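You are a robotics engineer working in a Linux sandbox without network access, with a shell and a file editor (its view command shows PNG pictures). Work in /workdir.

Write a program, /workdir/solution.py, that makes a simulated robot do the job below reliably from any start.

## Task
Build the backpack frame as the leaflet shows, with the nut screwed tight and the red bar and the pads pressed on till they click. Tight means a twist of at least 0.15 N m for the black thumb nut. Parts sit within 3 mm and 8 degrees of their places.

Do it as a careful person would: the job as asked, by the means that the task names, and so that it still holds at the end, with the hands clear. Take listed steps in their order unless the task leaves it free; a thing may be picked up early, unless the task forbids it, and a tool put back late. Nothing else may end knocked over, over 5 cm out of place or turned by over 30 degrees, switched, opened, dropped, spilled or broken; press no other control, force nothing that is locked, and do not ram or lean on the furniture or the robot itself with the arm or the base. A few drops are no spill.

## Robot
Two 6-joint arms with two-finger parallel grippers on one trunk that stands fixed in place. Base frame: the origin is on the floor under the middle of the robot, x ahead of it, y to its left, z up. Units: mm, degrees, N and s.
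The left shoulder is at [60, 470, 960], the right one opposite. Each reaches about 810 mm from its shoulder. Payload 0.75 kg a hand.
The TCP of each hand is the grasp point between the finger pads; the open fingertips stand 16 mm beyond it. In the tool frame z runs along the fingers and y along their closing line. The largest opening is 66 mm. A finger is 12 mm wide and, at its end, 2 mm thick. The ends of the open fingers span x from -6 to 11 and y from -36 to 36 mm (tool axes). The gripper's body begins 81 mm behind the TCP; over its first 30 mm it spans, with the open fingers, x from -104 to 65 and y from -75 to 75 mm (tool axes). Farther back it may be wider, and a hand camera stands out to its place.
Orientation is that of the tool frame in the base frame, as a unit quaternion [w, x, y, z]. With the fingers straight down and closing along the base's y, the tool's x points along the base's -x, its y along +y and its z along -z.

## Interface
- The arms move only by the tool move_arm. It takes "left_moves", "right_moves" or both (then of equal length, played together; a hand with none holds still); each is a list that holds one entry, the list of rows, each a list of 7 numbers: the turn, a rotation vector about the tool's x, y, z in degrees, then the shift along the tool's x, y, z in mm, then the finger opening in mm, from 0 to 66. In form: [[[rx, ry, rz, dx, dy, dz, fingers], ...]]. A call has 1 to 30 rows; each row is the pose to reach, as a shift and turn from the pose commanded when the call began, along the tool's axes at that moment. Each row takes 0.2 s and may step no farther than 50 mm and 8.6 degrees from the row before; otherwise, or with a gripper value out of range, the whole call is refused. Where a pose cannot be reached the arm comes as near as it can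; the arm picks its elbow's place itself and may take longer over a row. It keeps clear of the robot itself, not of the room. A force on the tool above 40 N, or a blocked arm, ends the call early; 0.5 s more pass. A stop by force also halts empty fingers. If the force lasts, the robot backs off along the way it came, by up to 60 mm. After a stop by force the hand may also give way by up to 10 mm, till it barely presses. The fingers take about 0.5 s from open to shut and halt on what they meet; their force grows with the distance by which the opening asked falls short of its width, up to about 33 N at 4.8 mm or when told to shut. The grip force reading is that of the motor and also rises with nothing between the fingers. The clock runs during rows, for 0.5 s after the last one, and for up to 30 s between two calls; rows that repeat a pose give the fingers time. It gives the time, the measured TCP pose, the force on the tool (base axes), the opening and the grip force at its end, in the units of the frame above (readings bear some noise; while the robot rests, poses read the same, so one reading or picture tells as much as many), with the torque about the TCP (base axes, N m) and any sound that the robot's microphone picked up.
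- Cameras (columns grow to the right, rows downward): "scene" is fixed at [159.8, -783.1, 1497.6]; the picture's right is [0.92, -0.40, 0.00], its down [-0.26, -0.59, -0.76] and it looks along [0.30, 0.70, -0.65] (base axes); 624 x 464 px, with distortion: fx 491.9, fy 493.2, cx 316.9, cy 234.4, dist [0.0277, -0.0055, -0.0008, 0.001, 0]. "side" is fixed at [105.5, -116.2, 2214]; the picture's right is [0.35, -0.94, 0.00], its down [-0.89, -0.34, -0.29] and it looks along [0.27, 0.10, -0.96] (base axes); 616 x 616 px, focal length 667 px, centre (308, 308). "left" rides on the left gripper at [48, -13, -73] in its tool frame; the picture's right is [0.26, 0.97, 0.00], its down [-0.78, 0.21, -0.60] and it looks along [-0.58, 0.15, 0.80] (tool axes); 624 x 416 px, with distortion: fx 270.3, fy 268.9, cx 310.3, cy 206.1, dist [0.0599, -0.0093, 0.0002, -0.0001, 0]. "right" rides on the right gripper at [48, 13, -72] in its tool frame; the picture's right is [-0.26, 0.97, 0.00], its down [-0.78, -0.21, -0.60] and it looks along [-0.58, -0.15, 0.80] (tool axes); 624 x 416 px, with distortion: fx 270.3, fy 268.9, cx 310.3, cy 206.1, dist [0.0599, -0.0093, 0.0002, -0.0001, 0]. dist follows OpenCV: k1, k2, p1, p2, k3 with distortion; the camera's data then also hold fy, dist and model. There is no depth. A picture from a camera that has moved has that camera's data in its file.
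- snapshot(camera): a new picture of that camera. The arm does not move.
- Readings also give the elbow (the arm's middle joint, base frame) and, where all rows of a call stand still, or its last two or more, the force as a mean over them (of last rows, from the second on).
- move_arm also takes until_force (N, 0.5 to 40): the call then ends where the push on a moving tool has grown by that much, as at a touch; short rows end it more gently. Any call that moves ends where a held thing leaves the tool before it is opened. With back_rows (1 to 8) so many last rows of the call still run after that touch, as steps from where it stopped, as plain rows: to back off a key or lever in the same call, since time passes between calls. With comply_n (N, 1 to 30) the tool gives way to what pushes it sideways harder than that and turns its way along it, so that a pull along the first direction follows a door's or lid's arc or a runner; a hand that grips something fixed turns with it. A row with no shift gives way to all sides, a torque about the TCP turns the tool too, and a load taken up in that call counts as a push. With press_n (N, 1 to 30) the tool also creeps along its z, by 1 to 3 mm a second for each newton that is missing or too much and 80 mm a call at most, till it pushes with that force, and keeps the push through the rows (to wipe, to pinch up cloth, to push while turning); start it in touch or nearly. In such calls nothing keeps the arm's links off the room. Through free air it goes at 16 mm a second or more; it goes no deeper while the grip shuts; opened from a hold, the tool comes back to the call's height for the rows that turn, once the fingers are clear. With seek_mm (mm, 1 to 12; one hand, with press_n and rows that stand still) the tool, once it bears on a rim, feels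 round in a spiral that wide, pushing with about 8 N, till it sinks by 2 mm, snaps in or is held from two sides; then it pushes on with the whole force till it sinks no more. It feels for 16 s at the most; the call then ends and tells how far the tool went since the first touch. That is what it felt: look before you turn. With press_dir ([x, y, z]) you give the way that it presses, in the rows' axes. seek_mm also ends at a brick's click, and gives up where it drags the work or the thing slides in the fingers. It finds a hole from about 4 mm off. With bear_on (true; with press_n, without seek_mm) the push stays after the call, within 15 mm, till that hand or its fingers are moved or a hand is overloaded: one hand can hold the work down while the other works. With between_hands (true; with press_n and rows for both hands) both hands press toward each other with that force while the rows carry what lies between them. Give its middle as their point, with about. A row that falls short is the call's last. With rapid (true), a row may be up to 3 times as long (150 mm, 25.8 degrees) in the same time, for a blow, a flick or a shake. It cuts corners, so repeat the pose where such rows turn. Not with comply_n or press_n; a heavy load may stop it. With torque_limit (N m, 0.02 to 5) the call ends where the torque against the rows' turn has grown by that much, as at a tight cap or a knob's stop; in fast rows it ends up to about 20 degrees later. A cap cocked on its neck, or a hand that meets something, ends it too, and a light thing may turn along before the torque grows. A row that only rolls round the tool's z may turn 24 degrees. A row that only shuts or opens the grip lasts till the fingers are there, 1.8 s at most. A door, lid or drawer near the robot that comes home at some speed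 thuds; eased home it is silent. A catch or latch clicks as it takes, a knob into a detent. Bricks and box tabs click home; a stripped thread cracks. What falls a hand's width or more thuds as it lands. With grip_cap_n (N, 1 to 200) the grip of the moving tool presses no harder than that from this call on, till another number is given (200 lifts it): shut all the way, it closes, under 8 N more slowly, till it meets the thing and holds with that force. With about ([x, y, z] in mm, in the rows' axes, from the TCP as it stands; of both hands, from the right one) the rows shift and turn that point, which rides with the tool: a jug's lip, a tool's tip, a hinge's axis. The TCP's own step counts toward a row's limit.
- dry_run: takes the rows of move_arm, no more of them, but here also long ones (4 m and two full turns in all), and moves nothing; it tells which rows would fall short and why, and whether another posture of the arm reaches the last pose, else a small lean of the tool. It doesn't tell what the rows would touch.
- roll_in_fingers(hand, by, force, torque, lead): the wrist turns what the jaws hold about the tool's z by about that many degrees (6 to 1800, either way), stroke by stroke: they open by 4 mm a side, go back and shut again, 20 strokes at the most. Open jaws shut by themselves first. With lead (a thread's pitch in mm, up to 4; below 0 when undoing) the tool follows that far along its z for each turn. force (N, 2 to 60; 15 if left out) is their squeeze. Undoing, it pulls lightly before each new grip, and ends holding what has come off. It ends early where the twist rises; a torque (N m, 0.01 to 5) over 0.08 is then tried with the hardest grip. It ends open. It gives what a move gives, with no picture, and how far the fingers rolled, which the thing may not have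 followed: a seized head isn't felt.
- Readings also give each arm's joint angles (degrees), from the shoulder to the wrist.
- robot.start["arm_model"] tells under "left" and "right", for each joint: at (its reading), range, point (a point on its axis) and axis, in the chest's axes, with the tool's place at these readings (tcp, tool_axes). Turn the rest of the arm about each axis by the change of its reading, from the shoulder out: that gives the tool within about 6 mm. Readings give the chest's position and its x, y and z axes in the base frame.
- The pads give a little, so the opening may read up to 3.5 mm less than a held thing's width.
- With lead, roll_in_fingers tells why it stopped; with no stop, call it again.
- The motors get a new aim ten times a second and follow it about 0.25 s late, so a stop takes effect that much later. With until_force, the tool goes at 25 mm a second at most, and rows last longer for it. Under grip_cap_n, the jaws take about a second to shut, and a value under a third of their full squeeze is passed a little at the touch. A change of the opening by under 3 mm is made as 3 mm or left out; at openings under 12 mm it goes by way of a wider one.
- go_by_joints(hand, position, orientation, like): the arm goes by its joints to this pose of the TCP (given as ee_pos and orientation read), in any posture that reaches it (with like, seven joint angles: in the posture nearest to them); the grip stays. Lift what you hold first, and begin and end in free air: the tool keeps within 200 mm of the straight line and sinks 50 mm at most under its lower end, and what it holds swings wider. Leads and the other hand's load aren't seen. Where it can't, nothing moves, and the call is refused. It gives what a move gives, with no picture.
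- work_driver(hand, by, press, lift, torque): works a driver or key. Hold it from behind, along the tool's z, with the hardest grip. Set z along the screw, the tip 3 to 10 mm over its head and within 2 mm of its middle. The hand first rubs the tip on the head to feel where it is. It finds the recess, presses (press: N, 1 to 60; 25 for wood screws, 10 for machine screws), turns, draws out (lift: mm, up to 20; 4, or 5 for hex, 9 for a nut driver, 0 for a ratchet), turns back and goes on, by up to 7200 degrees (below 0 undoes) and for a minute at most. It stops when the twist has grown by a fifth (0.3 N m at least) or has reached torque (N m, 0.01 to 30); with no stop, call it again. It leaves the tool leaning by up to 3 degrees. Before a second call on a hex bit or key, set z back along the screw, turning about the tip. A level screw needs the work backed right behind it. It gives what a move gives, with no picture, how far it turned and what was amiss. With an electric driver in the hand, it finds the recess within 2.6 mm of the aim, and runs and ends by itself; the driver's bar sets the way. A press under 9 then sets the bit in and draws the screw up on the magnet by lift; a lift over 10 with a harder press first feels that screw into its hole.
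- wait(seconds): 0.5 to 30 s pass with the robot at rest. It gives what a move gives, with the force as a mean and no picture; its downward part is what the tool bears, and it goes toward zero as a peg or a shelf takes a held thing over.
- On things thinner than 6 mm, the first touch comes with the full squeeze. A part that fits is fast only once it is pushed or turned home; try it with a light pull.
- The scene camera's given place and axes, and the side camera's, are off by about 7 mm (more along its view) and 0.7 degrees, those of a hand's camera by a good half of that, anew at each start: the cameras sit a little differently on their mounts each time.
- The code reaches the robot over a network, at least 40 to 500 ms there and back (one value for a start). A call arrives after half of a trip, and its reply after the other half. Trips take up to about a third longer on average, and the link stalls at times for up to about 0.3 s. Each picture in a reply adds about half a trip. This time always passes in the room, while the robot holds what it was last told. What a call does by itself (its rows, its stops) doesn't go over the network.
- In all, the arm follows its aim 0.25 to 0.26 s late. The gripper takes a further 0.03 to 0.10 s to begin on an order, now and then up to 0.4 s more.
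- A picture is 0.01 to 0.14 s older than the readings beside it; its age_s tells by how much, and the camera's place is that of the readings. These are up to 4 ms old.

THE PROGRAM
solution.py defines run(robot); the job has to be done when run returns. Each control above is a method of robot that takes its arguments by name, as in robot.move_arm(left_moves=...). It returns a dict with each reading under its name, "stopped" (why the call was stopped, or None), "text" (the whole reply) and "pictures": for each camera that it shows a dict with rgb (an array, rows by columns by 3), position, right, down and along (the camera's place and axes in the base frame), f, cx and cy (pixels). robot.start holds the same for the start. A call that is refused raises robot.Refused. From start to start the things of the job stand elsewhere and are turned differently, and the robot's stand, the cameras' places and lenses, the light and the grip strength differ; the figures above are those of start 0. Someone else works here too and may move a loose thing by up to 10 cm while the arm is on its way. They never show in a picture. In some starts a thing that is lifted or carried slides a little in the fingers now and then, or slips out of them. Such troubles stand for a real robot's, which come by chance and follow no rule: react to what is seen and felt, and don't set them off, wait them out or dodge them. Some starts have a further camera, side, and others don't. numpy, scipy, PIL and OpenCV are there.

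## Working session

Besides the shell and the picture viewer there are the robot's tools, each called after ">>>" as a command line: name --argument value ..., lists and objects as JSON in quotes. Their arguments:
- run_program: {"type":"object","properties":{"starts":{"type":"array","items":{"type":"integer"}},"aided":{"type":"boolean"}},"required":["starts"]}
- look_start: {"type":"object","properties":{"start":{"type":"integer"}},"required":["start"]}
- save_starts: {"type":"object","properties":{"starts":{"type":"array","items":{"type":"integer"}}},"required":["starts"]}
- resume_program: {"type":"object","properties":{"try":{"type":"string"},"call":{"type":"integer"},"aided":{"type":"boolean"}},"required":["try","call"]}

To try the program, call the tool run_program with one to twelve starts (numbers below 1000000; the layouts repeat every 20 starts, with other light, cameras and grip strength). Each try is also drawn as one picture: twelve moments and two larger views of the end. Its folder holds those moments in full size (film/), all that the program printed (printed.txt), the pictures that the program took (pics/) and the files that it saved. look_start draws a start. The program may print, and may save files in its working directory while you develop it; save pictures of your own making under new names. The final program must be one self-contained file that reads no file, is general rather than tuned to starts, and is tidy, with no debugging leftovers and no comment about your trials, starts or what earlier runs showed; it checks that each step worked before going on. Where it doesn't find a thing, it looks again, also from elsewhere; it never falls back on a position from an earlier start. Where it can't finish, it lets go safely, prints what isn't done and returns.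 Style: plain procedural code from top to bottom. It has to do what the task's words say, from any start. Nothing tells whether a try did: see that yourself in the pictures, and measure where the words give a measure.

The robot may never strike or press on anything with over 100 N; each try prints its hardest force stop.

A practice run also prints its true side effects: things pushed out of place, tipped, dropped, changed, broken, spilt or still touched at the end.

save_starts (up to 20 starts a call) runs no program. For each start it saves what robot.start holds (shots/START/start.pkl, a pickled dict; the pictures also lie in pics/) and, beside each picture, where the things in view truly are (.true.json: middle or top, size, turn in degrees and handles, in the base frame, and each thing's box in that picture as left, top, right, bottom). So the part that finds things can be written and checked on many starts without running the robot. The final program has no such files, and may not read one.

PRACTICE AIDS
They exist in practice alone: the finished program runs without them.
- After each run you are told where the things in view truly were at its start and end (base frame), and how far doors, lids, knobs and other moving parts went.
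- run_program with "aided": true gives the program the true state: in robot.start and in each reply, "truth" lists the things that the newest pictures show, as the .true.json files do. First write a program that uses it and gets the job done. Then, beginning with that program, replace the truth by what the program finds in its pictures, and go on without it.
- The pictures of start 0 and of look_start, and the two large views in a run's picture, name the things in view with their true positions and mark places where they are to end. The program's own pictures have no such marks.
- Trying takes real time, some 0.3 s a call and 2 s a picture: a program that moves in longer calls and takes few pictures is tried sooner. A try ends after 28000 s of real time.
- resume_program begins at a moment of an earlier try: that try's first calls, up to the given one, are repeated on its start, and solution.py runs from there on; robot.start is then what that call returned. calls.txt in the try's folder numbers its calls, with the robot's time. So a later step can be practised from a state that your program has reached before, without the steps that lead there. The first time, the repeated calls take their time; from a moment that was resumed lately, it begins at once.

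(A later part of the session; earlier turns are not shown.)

```bash
cd /workdir && cat src/90_run.py && cat t20.py && cat mk.sh && cat mkstate.py
```

```text
# ---------------------------------------------------------------- the whole job

# The leaflet's order: each part, and its seat in the sheet's frame.
JOBS = (("stay", flat(-11.5, -62, 0, 180)), ("stay", flat(-11.5, 62, 0, 180)), ("bar", flat(122, 0, 0, 90)),
        ("plate", flat(-82, 0, 13, 90)), ("nut", flat(-82, 0, 19, 0)), ("lumbar pad", flat(-18, 0, 0, 90)),
        ("shoulder pad", flat(62, 27, 0, 0)), ("shoulder pad", flat(62, -27, 0, 0)))
STEPS = {"stay": insert_stay, "bar": press_on, "plate": lay_plate, "nut": screw_nut,
         "lumbar pad": press_on, "shoulder pad": press_on}


def draw_back(robot):
    """Lifts both hands clear after a mishap; a part that is still held well stays in the fingers."""
    for hand in HANDS:
        arm = ARM[hand]
        part = arm["holds"]
        if part and arm["width"] < part["gripped"] - 4:
            forget(part)
        elif part and part["name"] == "stay" and in_channel(part):
            release(robot, part)
        if not arm["holds"] and arm["opening"] == 0:
            set_fingers(robot, hand, min(arm["width"] + 12, 66))
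        rise(robot, hand)


def find_missing(robot):
    """Searches for whatever was not where it was expected."""
    if WORLD.pop("sheet lost", False):
        search_sheet(robot, "right" if ARM["left"]["holds"] else "left")
    for name in lacking(KINDS):
        make_way(robot, KINDS[name]["hand"])
        survey(robot, KINDS[name]["hand"], [name], WORLD["last seen " + name])


def fit_next(robot, jobs):
    name, seat = jobs[0]
    find_missing(robot)
    if not ARM["left"]["holds"]:
        bring_sheet(robot, jobs)
    if name != "stay":
        make_way(robot, "left")
    try:
        STEPS[name](robot, name, seat)
    except Awkward:
        lay_down(robot, ARM["left"]["holds"])
        raise


def persist(robot, step, *arguments):
    """Does a step, drawing back and trying again after each mishap."""
    for attempt in range(10):
        try:
            if attempt:
                draw_back(robot)
            return step(robot, *arguments)
        except (Mishap, robot.Refused, ValueError) as mishap:
            print(f"Trying again: {mishap}")
    raise Trouble("a step failed again and again")


def withdraw(robot):
    """Lays down whatever is still held and takes the hands away."""
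    draw_back(robot)
    for hand in HANDS:
        if ARM[hand]["holds"]:
            lay_down(robot, ARM[hand]["holds"])
        park(robot, hand)


def run(robot):
    done = 0
    try:
        persist(robot, look_round)
        for done in range(len(JOBS)):
            persist(robot, fit_next, JOBS[done:])
        done = len(JOBS)
        persist(robot, put_sheet_back)
        print("The frame is built.")
    except Trouble as trouble:
        print(f"Stopped, as {trouble}. Not done: {', '.join(name for name, _ in JOBS[done:]) or 'putting the sheet back'}.")
    try:
        persist(robot, withdraw)
    except Trouble as trouble:
        print(f"The hands could not be cleared, as {trouble}.")
import pickle,glob,numpy as np,sys
np.set_printoptions(suppress=True,linewidth=200,precision=1,floatmode='fixed',sign=' ')
out={}
for r in sorted(glob.glob('runs/*/log.pkl')):
    if r[5:8] not in('050','053','057','060','061'): continue
    L=pickle.load(open(r,'rb')); rows=[]
    for n,name,k,rep,st in L:
        T=rep.get('truth') or []
        sh=[t for t in T if 'frame sheet' in t['name']]
        if not sh: continue
        W,A=pickle.loads(st); nf=sum(p['state']=='fitted' for p in W['parts'])
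        sx,sy=sh[0]['centre'][:2]; a=np.radians(sh[0]['yaw']); u={}
        for t in T:
            if t['name']=='frame stay':
                d=np.subtract(t['centre'][:2],(sx,sy)); q=(np.cos(a)*d[0]+np.sin(a)*d[1],np.cos(a)*d[1]-np.sin(a)*d[0])
                if abs(abs(q[1])-62)<4 and abs(q[0]+11)<8: u[int(np.sign(q[1]))]=q[0]
        rows.append((n,nf,u.get(-1,np.nan),u.get(1,np.nan),sx,sy,sh[0]['yaw']))
    R=np.array(rows); out[r]=R
    with np.errstate(all='ignore'):
        f=lambda c:np.array([np.nanmean(R[R[:,1]==k,c]) if np.isfinite(R[R[:,1]==k,c]).any() else np.nan for k in range(1,9)])
        print(r[5:-8],f(2),f(3),flush=True)
pickle.dump(out,open('stays.pkl','wb'))
#!/bin/bash
# usage: mk.sh [exp.py [state.pkl]]
cat src/*.py > solution.py
if [ -n "$2" ]; then python - "$2" >> solution.py <<'P'
import pickle,sys,zlib,base64
n,s=pickle.load(open(sys.argv[1],'rb')); print('CALL0=%d\nSTATE=%r'%(n,base64.b64encode(zlib.compress(s)))); print('resume at call',n,file=sys.stderr)
P
fi
if [ -n "$1" ]; then cat dev_start.py $1 >> solution.py; fi
python -m py_compile solution.py
"""mkstate.py run call: a full state for resuming just after the snapshot with that number"""
import pickle,sys,glob
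run,n=sys.argv[1],int(sys.argv[2])
best=max((pickle.load(open(f,'rb')) for f in glob.glob(f'runs/{run}/state_job*.pkl')),key=lambda s:(s[0]<=n,s[0]),default=None)
W=pickle.loads(best[1])[0] if best else dict(heard='')
st=[e[4] for e in pickle.load(open(f'runs/{run}/log.pkl','rb')) if e[0]==n][0]
W2,A=pickle.loads(st); W.update(W2)
pickle.dump((n,pickle.dumps((W,A))),open('st.pkl','wb'))
```

```bash
cd /workdir && cat src/10_geometry.py src/20_arms.py src/30_shapes.py
```

```text
"""Builds the backpack frame: two stays, the red bar, the hip plate, the nut and three pads.

The hand cameras find every part by fitting its outline.  The frame sheet doubles as the
target on which both arms are calibrated, and it is slid to wherever the arm at work reaches it.
Units are mm, degrees and N; poses are 4 x 4 matrices.
"""
import cv2
import numpy as np
from scipy.sparse import coo_matrix, csgraph
from scipy.spatial import ConvexHull
from scipy.spatial.transform import Rotation

UP = np.array([0.0, 0.0, 1.0])
FINGERS_DOWN = np.diag([-1.0, 1.0, -1.0])
HANDS = ("left", "right")


class Trouble(Exception):
    """The job cannot be finished."""


class Mishap(Exception):
    """A step went wrong and is worth another try."""


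class Awkward(Mishap):
    """A part has to be laid down and taken anew."""


# ---------------------------------------------------------------- poses

def turn(v):
    return cv2.Rodrigues(np.radians(np.asarray(v, float)))[0]


def turn_of(R):
    return Rotation.from_matrix(R).as_rotvec(degrees=True)


def pose(p=(0, 0, 0), R=None):
    T = np.eye(4)
    T[:3, 3] = p
    if R is not None:
        T[:3, :3] = R
    return T


def flat(x, y, z, yaw):
    return pose((x, y, z), turn((0, 0, yaw)))


def inv(T):
    return pose(-T[:3, :3].T @ T[:3, 3], T[:3, :3].T)


def apply(T, P):
    return np.asarray(P, float) @ T[:3, :3].T + T[:3, 3]


def twist(x):
    return pose(x[:3], turn(x[3:]))


def untwist(T):
    return np.r_[T[:3, 3], turn_of(T[:3, :3])]


def raised(T, height):
    return pose(height * UP) @ T


def wrap(angle, period=360):
    return (angle + period / 2) % period - period / 2


def heading(v):
    return np.degrees(np.arctan2(v[1], v[0]))


def yaw_of(T):
    return heading(T[:3, 0])


def tilt_of(T):
    return np.degrees(np.arccos(np.clip(T[2, 2], -1, 1)))


def levelled(T):
    return flat(*T[:3, 3], yaw_of(T))


def hand_pose(p, yaw, lean=0.0, toward=None):
    """Fingers down at p, the camera looking toward yaw, the fingers swung out by lean."""
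    a = np.radians(yaw if toward is None else toward)
    return pose(p, turn(lean * np.array([np.sin(a), -np.cos(a), 0])) @ turn((0, 0, yaw)) @ FINGERS_DOWN)


def lean_and_yaw(T):
    """A hand's orientation as a level rotation vector after a turn about the vertical."""
    axis = np.cross(-UP, T[:3, 2])
    size = np.linalg.norm(axis)
    lean = axis / max(size, 1e-9) * np.degrees(np.arctan2(size, -T[2, 2]))
    return lean, heading((turn(-lean) @ T[:3, :3] @ FINGERS_DOWN)[:, 0])


# ---------------------------------------------------------------- the arms' model

UPPER_ARM, FOREARM, HAND_LENGTH = 305.9, 300.0, 200.0
SHOULDER_END = 80.3      # the upper arm's farthest swing from the vertical
JOINT_GIVE = np.array([0.145, 0.145, 0.14, 0.6, 0.6, 0.6])     # degrees per N m
ARM = {}                 # per hand: what was commanded, what is read, the camera's mount, the load
WORLD = {}               # the calibration and where the things are

# The calibration vector holds, for each arm, the joints' offsets and sag, the shift and tilt of
# its foot and the error of its camera's mount; then the sheet's x, y, z and yaw.
ARM_SPREAD = np.r_[1.5, 1, 1, 2.5, 2, 2.5, 0, .05, .12, .5, .5, 0, 4, 3, 2, .3, .4, 0, .3, .3, .3, .25, .25, .2]
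SHEET_AT = slice(48, 52)


def arm_slice(hand):
    return slice(0, 24) if hand == "left" else slice(24, 48)


def links(hand, q):
    """Points and axes of the six joints, and the tool's pose, for the joint angles q."""
    shoulder = ARM[hand]["shoulder"]
    waist = turn((0, 0, q[0]))
    elbow = shoulder + UPPER_ARM * (waist @ turn((0, q[1], 0)))[:, 2]
    forearm = waist @ turn((0, q[1] + q[2], 0))
    wrist = elbow + FOREARM * forearm[:, 2]
    rolled = forearm @ turn((0, 0, q[3]))
    R = rolled @ turn((0, q[4], 0)) @ turn((0, 0, q[5]))
    points = np.array([shoulder, shoulder, elbow, wrist, wrist, wrist])
    axes = np.array([UP, waist[:, 1], waist[:, 1], forearm[:, 2], rolled[:, 1], R[:, 2]])
    return points, axes, pose(wrist + HAND_LENGTH * R[:, 2], R)


def forward(hand, q):
    return links(hand, q)[2]


def joints(hand, T):
    """Joint angles for a tool pose; out of reach, those of the stretched arm."""
    w = T[:3, 3] - HAND_LENGTH * T[:3, 2] - ARM[hand]["shoulder"]
    c = np.clip((w @ w - UPPER_ARM ** 2 - FOREARM ** 2) / (2 * UPPER_ARM * FOREARM), -1, 1)
    bend = np.degrees(np.arccos(c))
    swing = heading((w[2], np.hypot(w[0], w[1]))) - heading((UPPER_ARM + FOREARM * c, FOREARM * np.sqrt(1 - c * c)))
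    M = (turn((0, 0, heading(w))) @ turn((0, swing + bend, 0))).T @ T[:3, :3]
    return np.array([heading(w), swing, bend, heading(M[:, 2]), np.degrees(np.arccos(np.clip(M[2, 2], -1, 1))),
                     heading((-M[2, 0], M[2, 1]))])


def weight_torques(hand, q):
    points, axes, T = links(hand, q)
    masses = (((points[1] + points[2]) / 2, 0.8), ((points[2] + points[3]) / 2, 0.8), (apply(T, (-5, 0, -130)), 0.9))
    moments = np.array([[(c[1] * m, -c[0] * m, m) for c, m in masses[first:]] + [(0, 0, 0)] * first
                        for first in (0, 0, 1, 2, 2, 2)]).sum(1)
    about = moments[:, :2] - moments[:, 2:] * np.c_[points[:, 1], -points[:, 0]]
    return -0.00981 * (about * axes[:, :2]).sum(1)


def true_pose(hand, q, calibration=None):
    """Where the tool truly is when its joints read q."""
    c = (WORLD["x"] if calibration is None else calibration)[arm_slice(hand)]
    foot = pose(ARM[hand]["shoulder"])
    return foot @ twist(c[12:18]) @ inv(foot) @ forward(hand, q + c[:6] + c[6:12] * weight_torques(hand, q))


def joints_for(hand, T):
    """What the joints read when the tool truly is at T."""
    c = WORLD["x"][arm_slice(hand)]
    foot = pose(ARM[hand]["shoulder"])
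    q = joints(hand, foot @ inv(twist(c[12:18])) @ inv(foot) @ T) - c[:6]
    q -= c[6:12] * weight_torques(hand, q)
    q[5] = wrap(q[5])
    return q


def mount(hand, calibration=None):
    c = (WORLD["x"] if calibration is None else calibration)[arm_slice(hand)]
    return twist(c[18:]) @ ARM[hand]["mount"]


def tool(hand):
    return true_pose(hand, ARM[hand]["read"])


def sheet_pose(calibration=None):
    return flat(*(WORLD["x"] if calibration is None else calibration)[SHEET_AT])


def slack(hand, T):
    """Degrees that the tightest joint has to spare at T; below zero the pose is not to be used."""
    q = joints_for(hand, T)
    return min(SHOULDER_END - 2 - q[1], (q[2] - 14) / 2, (150 - q[2]) / 2, (q[4] - 15) / 2, (120 - q[4]) / 2,
               (168 - abs(q[5])) / 2, (110 - abs(q[3])) / 2)


# ---------------------------------------------------------------- moving

def quaternion_pose(p, q):
    return pose(p, Rotation.from_quat([q[1], q[2], q[3], q[0]]).as_matrix())


def note(reply):
    """Keeps a reply's readings."""
    for hand in HANDS:
        arm = ARM[hand]
        arm["read"] = joints(hand, quaternion_pose(reply[hand + "_ee_pos"], reply[hand + "_orientation"]))
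        arm["width"] = reply[hand + "_gripper_width"]
        arm["torque"] = np.array(reply[hand + "_wrist_torque"])
    WORLD["heard"] += str(reply.get("heard") or "")


def trail(hand, q, way):
    """How far joints that came from the direction way (+1 or -1) rest from their command."""
    load = weight_torques(hand, q)
    sag = np.array([0, 0.14, 0.13, 0.6, 0, 0]) * load
    return sag - way * np.array([0.14, 0.03 + 0.1 * abs(load[1]), 0.42, 0.18, 0.25, 0.2])


def send(robot, hand, commands, opening=None, rest=1):
    """Runs the arm through joint commands."""
    arm = ARM[hand]
    if opening is not None:
        arm["opening"] = float(opening)
    commands = [within_limits(q) for q in list(commands) + [commands[-1]] * rest]
    for first in range(0, len(commands), 30):
        part = commands[first:first + 30]
        start = inv(forward(hand, arm["command"]))
        steps = [untwist(start @ forward(hand, q)) for q in part]
        rows = [[*map(float, s[3:]), *map(float, s[:3]), arm["opening"]] for s in steps]
        reply = robot.move_arm(**{hand + "_moves": [rows]})
        note(reply)
        arm.update(command=part[-1], lost=bool(reply["stopped"]) or "out of reach" in reply["text"])
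        if arm["holds"] and arm["width"] < arm["holds"]["gripped"] - 4:
            raise Mishap(f"the {arm['holds']['name']} slipped out of the fingers")
        if arm["lost"]:
            raise Mishap(f"the {hand} arm stopped short")


def anchor(robot, hand):
    """After a stop, gives the arm an absolute command where it stands, so that its command is known again."""
    arm = ARM[hand]
    if not arm["lost"]:
        return
    q = within_limits(arm["read"] - trail(hand, arm["read"], np.zeros(6)))
    T = forward(hand, q)
    x, y, z, w = Rotation.from_matrix(T[:3, :3]).as_quat()
    try:
        note(robot.go_by_joints(hand=hand, position=T[:3, 3].tolist(), orientation=[w, x, y, z]))
    except robot.Refused:
        q = arm["read"]
    arm.update(command=q, way=np.zeros(6), lost=False)


def within_limits(q):
    return np.clip(q, (-170, -80, 7, -170, 3, -173), (170, SHOULDER_END, 165, 170, 124, 173))


def path(hand, goal, step):
    """Poses on the way to the true pose goal: the wrist goes straight, the yaw the way the joint allows."""
    start, q0, q1 = tool(hand), ARM[hand]["read"], joints_for(hand, goal)
    (lean0, yaw0), (lean1, yaw1) = lean_and_yaw(start), lean_and_yaw(goal)
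    expected = (q1[0] - q0[0]) - (q1[5] - q0[5])
    spin = expected + wrap(yaw1 - yaw0 - expected)
    wrist0, wrist1 = (T[:3, 3] - HAND_LENGTH * T[:3, 2] for T in (start, goal))
    span = max(np.linalg.norm(goal[:3, 3] - start[:3, 3]), np.linalg.norm(wrist1 - wrist0))
    count = int(max(span / step, (abs(spin) + np.linalg.norm(lean1 - lean0)) / min(6, step / 2))) + 1
    out = []
    for t in np.arange(1, count + 1) / count:
        R = turn(lean0 + t * (lean1 - lean0)) @ turn((0, 0, yaw0 + t * spin)) @ FINGERS_DOWN
        p = wrist0 + t * (wrist1 - wrist0) + HAND_LENGTH * R[:, 2]
        p[2] = start[2, 3] + t * (goal[2, 3] - start[2, 3])
        out.append(pose(p, R))
    return out


def follow(robot, hand, poses, opening=None):
    """Leads the tool through these true poses, with each joint's sag and friction allowed for."""
    arm = ARM[hand]
    begin, way = arm["read"], arm["way"]
    extra = (begin - arm["command"] - trail(hand, begin, way)) * np.abs(way)
    extreme, commands = begin, [arm["command"]]
    for q in (joints_for(hand, T) for T in poses):
        going = np.abs(q - extreme) > 0.06
        way = np.where(going, np.sign(q - extreme), way)
        extreme = np.where(going, q, extreme)
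        kept = np.clip(extra, -0.8, 0.8) * np.clip(1.2 - np.abs(q - begin) / 12, 0, 1) * (way == arm["way"])
        commands.append(q - trail(hand, q, way) - kept)
    while np.abs(commands[-1] - commands[-2]).max() > 3:     # an abrupt stop would leave the soft arm swinging
        commands.insert(-1, (commands[-1] + commands[-2]) / 2)
    arm["way"] = way
    send(robot, hand, commands[1:], opening)


def move(robot, hand, goal, step=25.0, opening=None):
    anchor(robot, hand)
    follow(robot, hand, path(hand, goal, step), opening)


def miss_of(hand, goal, point=(0, 0, 0), onward=-UP):
    """How far a point of the tool is from where it should be, across and along onward, and the turn in degrees."""
    now = tool(hand)
    d = apply(now, point) - apply(goal, point)
    return np.linalg.norm(np.cross(d, onward)), d @ onward, np.linalg.norm(turn_of(now[:3, :3] @ goal[:3, :3].T))


def settle(robot, hand, goal, side=0.8, point=(0, 0, 0), onward=-UP, opening=None):
    """Runs up to a near goal again and again, every joint from the side it will go on from, till it is met."""
    arm = ARM[hand]
    anchor(robot, hand)
    q, back = joints_for(hand, goal), joints_for(hand, pose(-7 * onward) @ goal)
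    if np.abs(back - arm["read"]).max() > 4:
        move(robot, hand, pose(-7 * onward) @ goal, 8, opening)
    way = np.where(q >= back, 1.0, -1.0)
    back -= way * np.array([0.2, 0.2, 0.3, 0.4, 0.4, 0.4])
    behind = trail(hand, q, way)
    for stroke in range(14):
        send(robot, hand, [back - trail(hand, q, -way)] * 2 + list(np.linspace(back, q, 4) - behind), opening)
        arm["way"] = way
        across, along, angle = miss_of(hand, goal, point, onward)
        if across < side + 0.08 * stroke and abs(along) < 1.2 + 0.25 * stroke and angle < 0.8 + 0.05 * stroke:
            return
        behind += (arm["read"] - q) * (0.8 if stroke == 0 else 0.35)


def go_on(robot, hand, start, goal, step=3.0):
    """Carries a settled command on from start to goal; as no joint turns back, the tool keeps its line."""
    change = joints_for(hand, goal) - joints_for(hand, start)
    count = int(np.linalg.norm((goal - start)[:3, 3]) / step) + 1
    send(robot, hand, ARM[hand]["command"] + np.outer(np.arange(1, count + 1) / count, change))


def bearing_down(hand, force):
    """What to add to the joint commands so that the soft arm presses straight down with this force."""
    points, axes, T = links(hand, ARM[hand]["read"])
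    return JOINT_GIVE * (np.cross(axes, T[:3, 3] - points) @ (-force * UP)) / 1000


def set_fingers(robot, hand, opening):
    anchor(robot, hand)
    send(robot, hand, [ARM[hand]["command"]], opening)
    return ARM[hand]["width"]

# ---------------------------------------------------------------- shapes

def ring(a, b, r, z, at=(0, 0)):
    """Corners of a rounded a x b rectangle at height z."""
    arc = np.radians(np.linspace(0, 90, 7)) if r > 0 else np.zeros(1)
    corners = [np.c_[sx * (a / 2 - r) + r * np.cos(arc + k * np.pi / 2), sy * (b / 2 - r) + r * np.sin(arc + k * np.pi / 2)]
               for k, (sx, sy) in enumerate(((1, 1), (-1, 1), (-1, -1), (1, -1)))]
    return np.c_[np.vstack(corners) + at, np.full(4 * len(arc), z)]


def disc(d, z, at=(0, 0), n=24):
    w = np.arange(n) * 2 * np.pi / n
    return np.c_[at[0] + d / 2 * np.cos(w), at[1] + d / 2 * np.sin(w), np.full(n, z)]


def solid(look, *rings, unseen=None):
    """A convex piece; look names the contrast at its outline, unseen picks edges that show none."""
    V = np.vstack(rings)
    hull = ConvexHull(V)
    faces = hull.equations[:, :3]
    pairs = [(np.delete(tri, k), faces[[i, j]]) for i, (tri, beside) in enumerate(zip(hull.simplices, hull.neighbors))
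             for k, j in enumerate(beside) if j > i and faces[i] @ faces[j] < 0.99999]
    ends, normals = np.array([p[0] for p in pairs]), np.array([p[1] for p in pairs])
    keep = ~unseen(V[ends]) if unseen else np.ones(len(ends), bool)
    return dict(look=look, V=V, ends=ends[keep], normals=normals[keep], planes=np.unique(hull.equations.round(5), axis=0))


def box(look, a, b, low, high, at=(0, 0), r=0, unseen=None):
    return solid(look, ring(a, b, r, low, at), ring(a, b, r, high, at), unseen=unseen)


def mark(look, V):
    """A flat figure on a top face."""
    V = np.asarray(V, float)
    ends = np.c_[np.arange(len(V)), np.roll(np.arange(len(V)), -1)]
    ends = ends[np.linalg.norm(V[ends[:, 1]] - V[ends[:, 0]], axis=1) > 1e-6]
    out = np.cross(V[ends[:, 1]] - V[ends[:, 0]], UP)
    return dict(look=look, V=V, ends=ends, out=out / np.linalg.norm(out, axis=1, keepdims=True))


def sheet_shape():
    """Origin in the middle of the top face, x toward the pegs."""
    def sill(E):
        return (np.abs(E[:, :, 2]).max(1) < 0.01) & (np.abs(E[:, 0, 0] - E[:, 1, 0]) < 0.01)

    shape = [mark("light", ring(300, 180, 22, 0)), box("dark", 7.6, 29.9, 0, 6.9, (-18, 0)),
             solid("dark", disc(32, 0, (-82, 0)), disc(32, 13.1, (-82, 0))),
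             solid(None, disc(17, 13, (-82, 0), 8), disc(9, 28, (-82, 0), 8))]
    for s in (-1, 1):
        peg = (122, 28 * s)
        shape += [box("dark", 28.9, 19.3, 0, 15, (-126.6, 62 * s), unseen=sill),
                  box("dark", 21.8, 19.3, 0, 15, (11, 62 * s), unseen=sill), box("dark", 29.9, 7.6, 0, 6.9, (62, 27 * s)),
                  solid("dark", disc(6.9, 0, peg, 12), disc(6.9, 9.6, peg, 12), disc(4.8, 11, peg, 12))]
    return shape


def finger(opening, side, back):
    """Corners of one finger from its tip to the tool's z = back."""
    tip = np.array([[-1.67, 0, 15.7], [8.28, 0, 15.7], [8.28, 1.78, 15.7], [-1.67, 1.78, 15.7]])
    far = np.array([[-14.21, 3.42, -20], [15.52, 3.42, -20], [15.52, 17.19, -20], [-14.21, 17.19, -20]])
    return (np.vstack([tip, tip + (15.7 - back) / 35.7 * (far - tip)]) + (0, opening / 2, 0)) * (1, side, 1)


def knuckle(opening, side):
    a = np.radians(np.arange(-30, 121, 15))
    x, z = np.r_[13.5 + 15 * np.cos(a), 22.5, -15, -15], np.r_[-52.5 + 15 * np.sin(a), -75, -75, -52.5]
    return np.vstack([np.c_[x, np.full(len(x), side * (opening / 2 + y)), z] for y in (14, 26)])


def stay_shape(cut=-np.inf):
    """The whole rod, or its tip from x = cut on."""
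    rings = [disc(d, max(x, cut), (0, 5), 16)[:, [2, 0, 1]] for d, x in ((6.8, -125), (9.55, -121.8), (9.55, 121.8), (6.8, 125))]
    return [solid("copper", *rings, unseen=lambda E: E[:, :, 0].max(1) <= cut)]


def bar_shape():
    """The arrow points along -y."""
    top = np.vstack([ring(155.8, 33.9, 0, 16)[:2], ring(155.8, 33.9, 4.5, 16)[14:]])
    return [mark("red", top), mark("white", [(0, -10.6, 16), (15.9, 9.9, 16), (-15.9, 9.9, 16)]), box(None, 154, 32, 0, 15.9)]


def plate_shape():
    slots = [mark("hole", ring(6.25, 26, 0, 5, (x, 0))) for x in (-66, 66)]
    return [box("teal", 169.3, 47.5, 0, 5, r=18), mark("hole", ring(15.3, 15.3, 0, 5))] + slots


def nut_shape():
    return [solid("black", disc(25.1, 0.3), disc(25.1, 10.7), disc(23, 11.7)), mark("dark", disc(8.5, 11.7, n=12))]


def pad(a, b, height, r, edge):
    """What all pads share, with the shape and the top face for these measures."""
    levels = ((1.9, 0), (0, 2.8), (0, height - edge), (0.3 * edge, height - 0.3 * edge), (edge, height))
    return dict(shape=[solid("foam", *[ring(a - 2 * inset, b - 2 * inset, r - inset, z) for inset, z in levels])],
                top=mark("darker", ring(a - 0.3 * edge, b - 0.3 * edge, r - 0.15 * edge, height - edge / 2)),
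                corner=10, colour="dark", hand="left", lies=747)


# Each kind of part has its origin in the middle of its underside and x along its length.
# lies: the usual height of the underside; tips: how far above the underside the fingertips take it.
KINDS = {
    "stay": dict(shape=stay_shape(), size=(250, 10, 10), corner=0, colour="copper", count=2, hand="right", lies=756, tips=1.5),
    "bar": dict(shape=bar_shape(), size=(156, 34, 16), corner=2, colour="red", count=1, hand="left", lies=747, tips=5),
    "plate": dict(shape=plate_shape(), size=(170, 48, 5), corner=18, colour="teal", count=1, hand="left", lies=755, tips=-3),
    "lumbar pad": dict(pad(73.8, 46.0, 21.6, 10.0, 3.4), size=(74, 46, 22), count=1, tips=6),
    "shoulder pad": dict(pad(65.3, 31.3, 17.4, 9.5, 2.3), size=(66, 32, 18), count=2, tips=5),
    "nut": dict(shape=nut_shape(), size=(25, 25, 12), corner=12.5, colour="dark", count=1, hand="left", lies=746, tips=3.5),
}
# The turn of a round part about its own axis cannot be seen.
UNSEEN_TURN = {"stay": 3, "nut": 5}
SHEET = dict(shape=sheet_shape(), size=(300, 180, 3), corner=22, colour="sheet", lies=740)
```

```bash
cd /workdir && cat src/50_looking.py src/60_survey.py
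```

```text
# ---------------------------------------------------------------- cameras and calibration

def set_up(robot):
    start = robot.start
    WORLD.update(x=np.zeros(52), P=spread_of(*ARM_SPREAD, *ARM_SPREAD, 0, 0, 1, 0), parts=[], views=[], heard="")
    for hand in HANDS:
        shoulder = np.round(start["chest position"]) + start["arm_model"][hand]["point"][1]
        ARM[hand] = dict(shoulder=shoulder, opening=66.0, lost=True, way=np.zeros(6), holds=None)
    note(start)
    for hand in HANDS:
        arm, view = ARM[hand], view_of(start["pictures"][hand])
        arm["mount"] = arm["told mount"] = inv(forward(hand, arm["read"])) @ view["told"]
        find_mount(hand, start["pictures"][hand])
        arm["gains"] = white_balance(view, hidden_by_fingers(view, arm["mount"], arm["width"]))


def find_mount(hand, picture):
    """Finds the camera's place on the hand from the open fingers in its picture."""
    arm = ARM[hand]
    tips = [solid("dark", finger(arm["width"], s, -20), unseen=lambda E: E[:, :, 2].max(1) < 0) for s in (-1, 1)]
    told = inv(arm["told mount"])
    found = fit(view_of(picture), tips, told, carried(spread_of(3.5, 3.5, 7, 0.4, 0.4, 0.4), told), tries=5)
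    if found and found["met"] > arm.get("mount met", 20):
        arm.update({"mount": inv(found["T"]), "mount met": found["met"]})


def view_from(hand, picture):
    arm = ARM[hand]
    view = view_of(picture, arm["gains"])
    view.update(hand=hand, q=arm["read"])
    view["hidden"] |= hidden_by_fingers(view, arm["mount"], arm["width"])
    return view


def look(robot, hand):
    return view_from(hand, robot.snapshot(camera=hand)["pictures"][hand])


def camera(view, calibration=None):
    return true_pose(view["hand"], view["q"], calibration) @ mount(view["hand"], calibration)


def doubt_sheet(shift, angle):
    """The sheet may have slid by about so much."""
    WORLD["P"][SHEET_AT, SHEET_AT] += spread_of(shift, shift, 0.05, angle)


def fit_sheet(view):
    """Fits the sheet where the calibration expects it, without adopting the result."""
    x = WORLD["x"]
    T = inv(camera(view)) @ sheet_pose()
    J = np.zeros((6, 52))
    for k in np.r_[arm_slice(view["hand"]), SHEET_AT]:
        d = x + 0.001 * np.eye(52)[k]
        J[:, k] = untwist(inv(T) @ inv(camera(view, d)) @ sheet_pose(d)) / 0.001
    spread = J @ WORLD["P"] @ J.T + carried(spread_of(0.25, 0.25, 0.25, 0.08, 0.08, 0.08), T)
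    found = fit(view, SHEET["shape"], T, spread, in_the_way(view))
    return found and dict(found, gain=WORLD["P"] @ J.T @ np.linalg.inv(spread), before=spread)


def adopt_sheet(found, least=30):
    """A Kalman step on both the arm's calibration and the sheet's place."""
    if not found or found["share"] < 0.6 or found["met"] < least:
        return False
    WORLD["x"] += found["gain"] @ found["x"]
    WORLD["P"] -= found["gain"] @ (found["before"] - found["spread"]) @ found["gain"].T
    WORLD["P"] = (WORLD["P"] + WORLD["P"].T) / 2
    return True


def place_of(part):
    if part["state"] == "held":
        return tool(part["hand"]) @ part["pose"]
    return sheet_pose() @ part["pose"] if part["state"] == "fitted" else part["pose"]


def in_the_way(view, but=SHEET):
    """The other things that may hide an outline, in the camera's frame."""
    things = [(part["shape"], place_of(part)) for part in WORLD["parts"] if part is not but]
    if but is not SHEET:
        things.append((SHEET["shape"], sheet_pose()))
    return [(shape, inv(camera(view)) @ T) for shape, T in things]


def on_sheet(part):
    return (np.abs((inv(sheet_pose()) @ place_of(part))[:2, 3]) < (150, 90)).all()


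def guise(part):
    """The outlines by which a part shows best: over the light sheet a pad's sides fade and its top stands out."""
    if "top" in part and part["state"] != "loose":
        return [dict(part["shape"][0], look="near foam"), part["top"]]
    return [part["top"]] if "top" in part and on_sheet(part) else part["shape"]


def fit_part(view, part, shape=None, guesses=()):
    """Fits a part where it is expected, without adopting the result."""
    T = inv(camera(view)) @ place_of(part)
    seen = np.arange(6) != UNSEEN_TURN.get(part["name"])
    part["spread"] = part["spread"] * np.outer(seen, seen)
    own = part["state"] == "held" and part["hand"] == view["hand"]
    spread = part["spread"] + carried(spread_of(0.4, 0.4, 0.4, 0.12, 0.12, 0.12), T) * (0.01 if own else 1)
    found = fit(view, shape or guise(part), T, spread, in_the_way(view, part), guesses=guesses)
    return found and dict(found, gain=part["spread"] @ np.linalg.inv(spread), before=spread)


def adopt_part(part, found, share=0.6):
    if not found or found["share"] < share or found["met"] < 8:
        return False
    part["pose"] = part["pose"] @ twist(found["gain"] @ found["x"])
    part["spread"] = part["spread"] - found["gain"] @ (found["before"] - found["spread"]) @ found["gain"].T
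    part["spread"] += spread_of(0.3, 0.3, 0.3, 0.6, 0.6, 0.3)
    return True


def coverage(view, kind, T):
    """The share of a thing's rim that a view shows."""
    a, b, height = kind["size"]
    t = np.linspace(-0.5, 0.5, 7)[:, None]
    rim = np.vstack([t * (a, 0, 0) + (0, s * b / 2, height) for s in (-1, 1)]
                    + [t * (0, b, 0) + (s * a / 2, 0, height) for s in (-1, 1)])
    return in_sight(view, apply(inv(camera(view)) @ T, rim))[1].mean()


def find_sheet(view):
    """Searches a whole view for the sheet, either way round, bare or covered by its parts."""
    x, P, found = WORLD["x"].copy(), WORLD["P"].copy(), []
    places = likely_places([view], SHEET, [], 3)
    if any(part["state"] == "fitted" for part in WORLD["parts"]):
        places += likely_places([view], dict(SHEET, colour="anything"), [], 3)
    for T in places:
        for yaw in (yaw_of(T), yaw_of(T) + 180):
            WORLD.update(x=np.r_[x[:48], T[0, 3], T[1, 3], x[50] or 743, wrap(yaw)], P=P.copy())
            doubt_sheet(15, 5)
            f = fit_sheet(view)
            if f and f["share"] > 0.8 and f["met"] > 70:
                found.append((f, WORLD["x"], WORLD["P"]))
    f, WORLD["x"], WORLD["P"] = max(found, key=lambda c: c[0]["met"], default=(None, x, P))
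    return adopt_sheet(f)


def find_parts(views, names):
    """Searches the views for the parts of these kinds that are still missing; returns places that deserve a closer look."""
    doubtful = []
    for fallen in (False, True):
        for name in lacking(names) if views else ():
            kind = KINDS[name]
            if fallen:     # down from its stand, or on top of another part
                kind = dict(kind, lies=TABLE + (1 if kind["lies"] > 750 else 23))
            found, places = [], likely_places(views, kind, known_patches(kind["colour"]), missing(name) + 3)
            for T in places:
                ways = [confirmed(views, name, T @ posture) for posture in postures(name)]
                found += sorted(filter(None, ways), key=lambda part: -part["score"])[:1]
            for part in sorted(found, key=lambda part: -part["score"]):
                if missing(name) and vacant(kind, part["pose"]):
                    WORLD["parts"].append(part)
            doubtful += [(name, T[:3, 3]) for T in places if vacant(kind, T)][:missing(name)]
    return doubtful


def postures(name):
    """A part may lean steeply on an edge, the nut to any side; the bar may lie either way round."""
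    centre = pose((0, 0, KINDS[name]["size"][2] / 2))
    tilts = [(0, 0)] + [(28, 0), (-28, 0)] * (name not in ("stay", "plate")) + [(0, 28), (0, -28)] * (name == "nut")
    return [flat(0, 0, 0, yaw) @ centre @ pose(R=turn((*tilt, 0))) @ inv(centre)
            for tilt in tilts for yaw in ((0, 180) if name == "bar" else (0,))]


def missing(name):
    return KINDS[name]["count"] - sum(part["name"] == name for part in WORLD["parts"])


def lacking(names):
    return [name for name in KINDS if name in names and missing(name)]


def known_patches(colour):
    """The outlines of the known things that show this colour from above."""
    outlines = [footprint(part, place_of(part), 2) for part in WORLD["parts"] if part["colour"] == colour]
    covered = painted([footprint(part, place_of(part))
                       for part in WORLD["parts"] if part["state"] == "fitted" and part["name"] != "stay"])
    fittings = [apply(sheet_pose(), piece["V"]) for piece in SHEET["shape"][1:] if colour == "dark"]
    return outlines + [V for V in fittings if not at_cells(covered, V[:, :2]).all()]


def vacant(kind, T):
    return all(np.linalg.norm((place_of(part) - T)[:2, 3]) > 16 for part in WORLD["parts"] if part["colour"] == kind["colour"])


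def loosely(kind, doubt):
    """The spread of a part whose rim may be off by about so much anywhere."""
    pitch, roll = np.degrees(np.array([2.25, 1.75]) * doubt / kind["size"][:2])
    return spread_of(doubt, doubt, doubt, roll, pitch, pitch)


def confirmed(views, name, T):
    """A loose part near T if its outline shows there in the best views, else None."""
    kind = KINDS[name]
    part = dict(kind, name=name, state="loose", pose=T, spread=loosely(kind, 4), misses=[])
    met, shown = 0.0, 6.0
    for view in sorted(views, key=lambda view: np.linalg.norm((camera(view) - T)[:3, 3]) / 600 - coverage(view, kind, T))[:3]:
        found = coverage(view, kind, T) > (0.35 if met else 0.55) and fit_part(view, part)
        if found:
            adopt_part(part, found)
            met, shown = met + found["met"], shown + found["met"] / max(found["share"], 0.01)
    part["score"] = met / shown
    return part if part["score"] > 0.62 else None

# ---------------------------------------------------------------- getting about and looking round

CLEAR = 825.0     # the height at which empty fingers pass over everything on the table
CARRIED = 790.0   # the same for the underside of a part, kept low in case it slips out


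def lowest(part):
    return min(apply(place_of(part), piece["V"])[:, 2].min() for piece in part["shape"])


def passing_height(hand):
    part = ARM[hand]["holds"]
    return CLEAR if part is None else CARRIED + max(tool(hand)[2, 3] - lowest(part), 18)


def rise(robot, hand):
    now, clear = tool(hand), passing_height(hand)
    if now[2, 3] < clear - 3:
        move(robot, hand, raised(now, clear - now[2, 3]), 10)


def travel(robot, hand, goal, opening=None):
    """Up, across and down to goal."""
    clear = passing_height(hand)
    if np.linalg.norm((goal - tool(hand))[:2, 3]) > 15 or miss_of(hand, goal)[2] > 10:
        rise(robot, hand)
        if goal[2, 3] < clear - 3:
            move(robot, hand, raised(goal, clear - goal[2, 3]), opening=opening)
    move(robot, hand, goal, 25 if goal[2, 3] > clear - 3 else 10, opening)


def bearing(hand, p):
    return heading(np.subtract(p[:2], ARM[hand]["shoulder"][:2]))


def vantage(hand, target, distance, yaw, lean=0):
    """A pose from which the camera sees target just beyond the fingertips, leaning out as far as the reach needs."""
    for out in range(lean, 61, 5):
        T = hand_pose((0, 0, 0), yaw, out, bearing(hand, target))
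        T[:3, 3] = target - T[:3, :3] @ (48 - 0.25 * distance, 0, distance - 73)
        T[:3, 3] = np.maximum(T[:3, 3], (290, -np.inf, CLEAR - 10 + max(out - 25, 0)))
        if slack(hand, T) > 1:
            return T
    return None


def look_at(robot, hand, target, distance, yaw, lean=0):
    """A view of target with open fingers, or None if the arm has no place for it."""
    T = vantage(hand, np.asarray(target, float), distance, yaw, lean)
    if T is None:
        return None
    try:
        travel(robot, hand, T, opening=66)
    except Mishap:
        return None
    return look(robot, hand)


def park(robot, hand):
    goal = hand_pose((380, ARM[hand]["shoulder"][1] * 0.85, 930), 0)
    if np.linalg.norm((goal - tool(hand))[:3, 3]) > 20:
        travel(robot, hand, goal)


def make_way(robot, hand):
    """Parks the other arm, so that this hand has the table to itself."""
    park(robot, "left" if hand == "right" else "right")


def see_sheet(view, shift=0.5):
    """Updates the sheet, which may have slid by about shift, from a view."""
    for doubt, least in ((shift, 10), (shift + 12, 40)):
        before = WORLD["P"].copy()
        doubt_sheet(doubt, doubt / 2)
        if adopt_sheet(fit_sheet(view), least):
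            return True
        WORLD["P"] = before
    return False


def check_sheet(view, shift=0.5):
    """The same, for steps that cannot go on if the sheet has gone elsewhere."""
    if not see_sheet(view, shift):
        WORLD["sheet lost"] = not find_sheet(view)
        raise Mishap("the sheet is not where it was")


def search_sheet(robot, hand):
    """Looks for the sheet from higher up, in widening circles."""
    middle = sheet_pose()[:3, 3] if WORLD["x"][50] else np.array([500, 0, TABLE])
    side = 1 if hand == "left" else -1
    make_way(robot, hand)
    for x, y, yaw in ((0, 0, 10), (0, 0, 60), (0, -130, 10), (0, 130, 10), (-100, 0, -20), (100, 0, 30)):
        view = look_at(robot, hand, middle + (x, y, 0), 320, -side * yaw)
        if view and (WORLD["x"][50] and see_sheet(view) or find_sheet(view)):
            return
    raise Trouble("the frame sheet was not found")


def calibrate(robot, hand):
    """Looks at the sheet from several sides, which calibrates this arm; if the views disagree, starts afresh."""
    side = 1 if hand == "left" else -1
    x, P = WORLD["x"].copy(), WORLD["P"].copy()
    sides = ((40, -30, 290, 45, 0), (20, -90, 230, -10, 0), (60, 0, 170, -65, 5), (0, 20, 190, 20, 25), (80, -20, 160, 95, 0),
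             (0, 0, 260, -30, 10), (40, 0, 220, 60, 15))
    for order in (sides, sides[::-1]):
        good = []
        for k, (along, across, distance, yaw, lean) in enumerate(order):
            target = sheet_pose()[:3, 3] + (across, side * along, 0)
            view = look_at(robot, hand, target, distance, bearing(hand, target) + side * yaw, lean)
            if view and k == 0:
                find_mount(hand, view)
            if view and (adopt_sheet(fit_sheet(view)) or find_sheet(view)):
                good.append(view)
            if len(good) == 5:
                break
        if len(good) >= 3:
            WORLD["views"] += good
            return
        WORLD.update(x=x.copy(), P=P.copy())
    raise Trouble(f"the {hand} camera does not make out the frame sheet")


def survey(robot, hand, names, near=None):
    """Looks round the point near, then over this hand's side of the table, till these parts are found; returns the views."""
    side = 1 if hand == "left" else -1
    rounds = [(WORLD["home"], spots) for spots in (
        ((60, 290, 0), (-40, 290, 0), (-150, 290, 0), (-60, 330, -70)),
        ((-120, 150, -60), (-100, 420, 0), (60, 200, -70), (60, 430, 40)),
        ((-130, 0, -30), (0, 0, 0), (130, 100, 0), (0, 300, -90), (-160, 300, 90)))]
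    if near is not None:
        rounds = [(near, ((0, 0, 0), (-40, 0, -70))), (near, ((-90, 0, 0), (0, -80, 0), (0, 90, -60), (70, 0, 30)))] + rounds
    views = []
    for middle, spots in rounds:
        for x, y, yaw in spots:
            target = (middle[0] + x, middle[1] + side * y, TABLE + 3)
            views += filter(None, [look_at(robot, hand, target, 290 if middle is WORLD["home"] else 240, side * yaw)])
        for name, target in find_parts(views, names):
            if missing(name):
                ahead = bearing(hand, target)
                find_parts(list(filter(None, [look_at(robot, hand, target, 190, ahead + yaw) for yaw in (-40, 40)])), names)
        if not lacking(names):
            return views
    raise Trouble("not found: " + ", ".join(lacking(names)))


def look_round(robot):
    """Calibrates both arms, finds all parts and maps the table."""
    set_up(robot)
    seen = any(find_sheet(view_from(hand, robot.start["pictures"][hand])) for hand in ("right", "left"))
    if not seen:
        search_sheet(robot, "right")
    for hand in ("right", "left"):
        make_way(robot, hand)
        calibrate(robot, hand)
    park(robot, "left")
    WORLD["home"] = sheet_place()
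    for hand in HANDS:
        WORLD["views"] += survey(robot, hand, [name for name in KINDS if KINDS[name]["hand"] == hand])
        park(robot, hand)
    map_table(WORLD.pop("views"))
```

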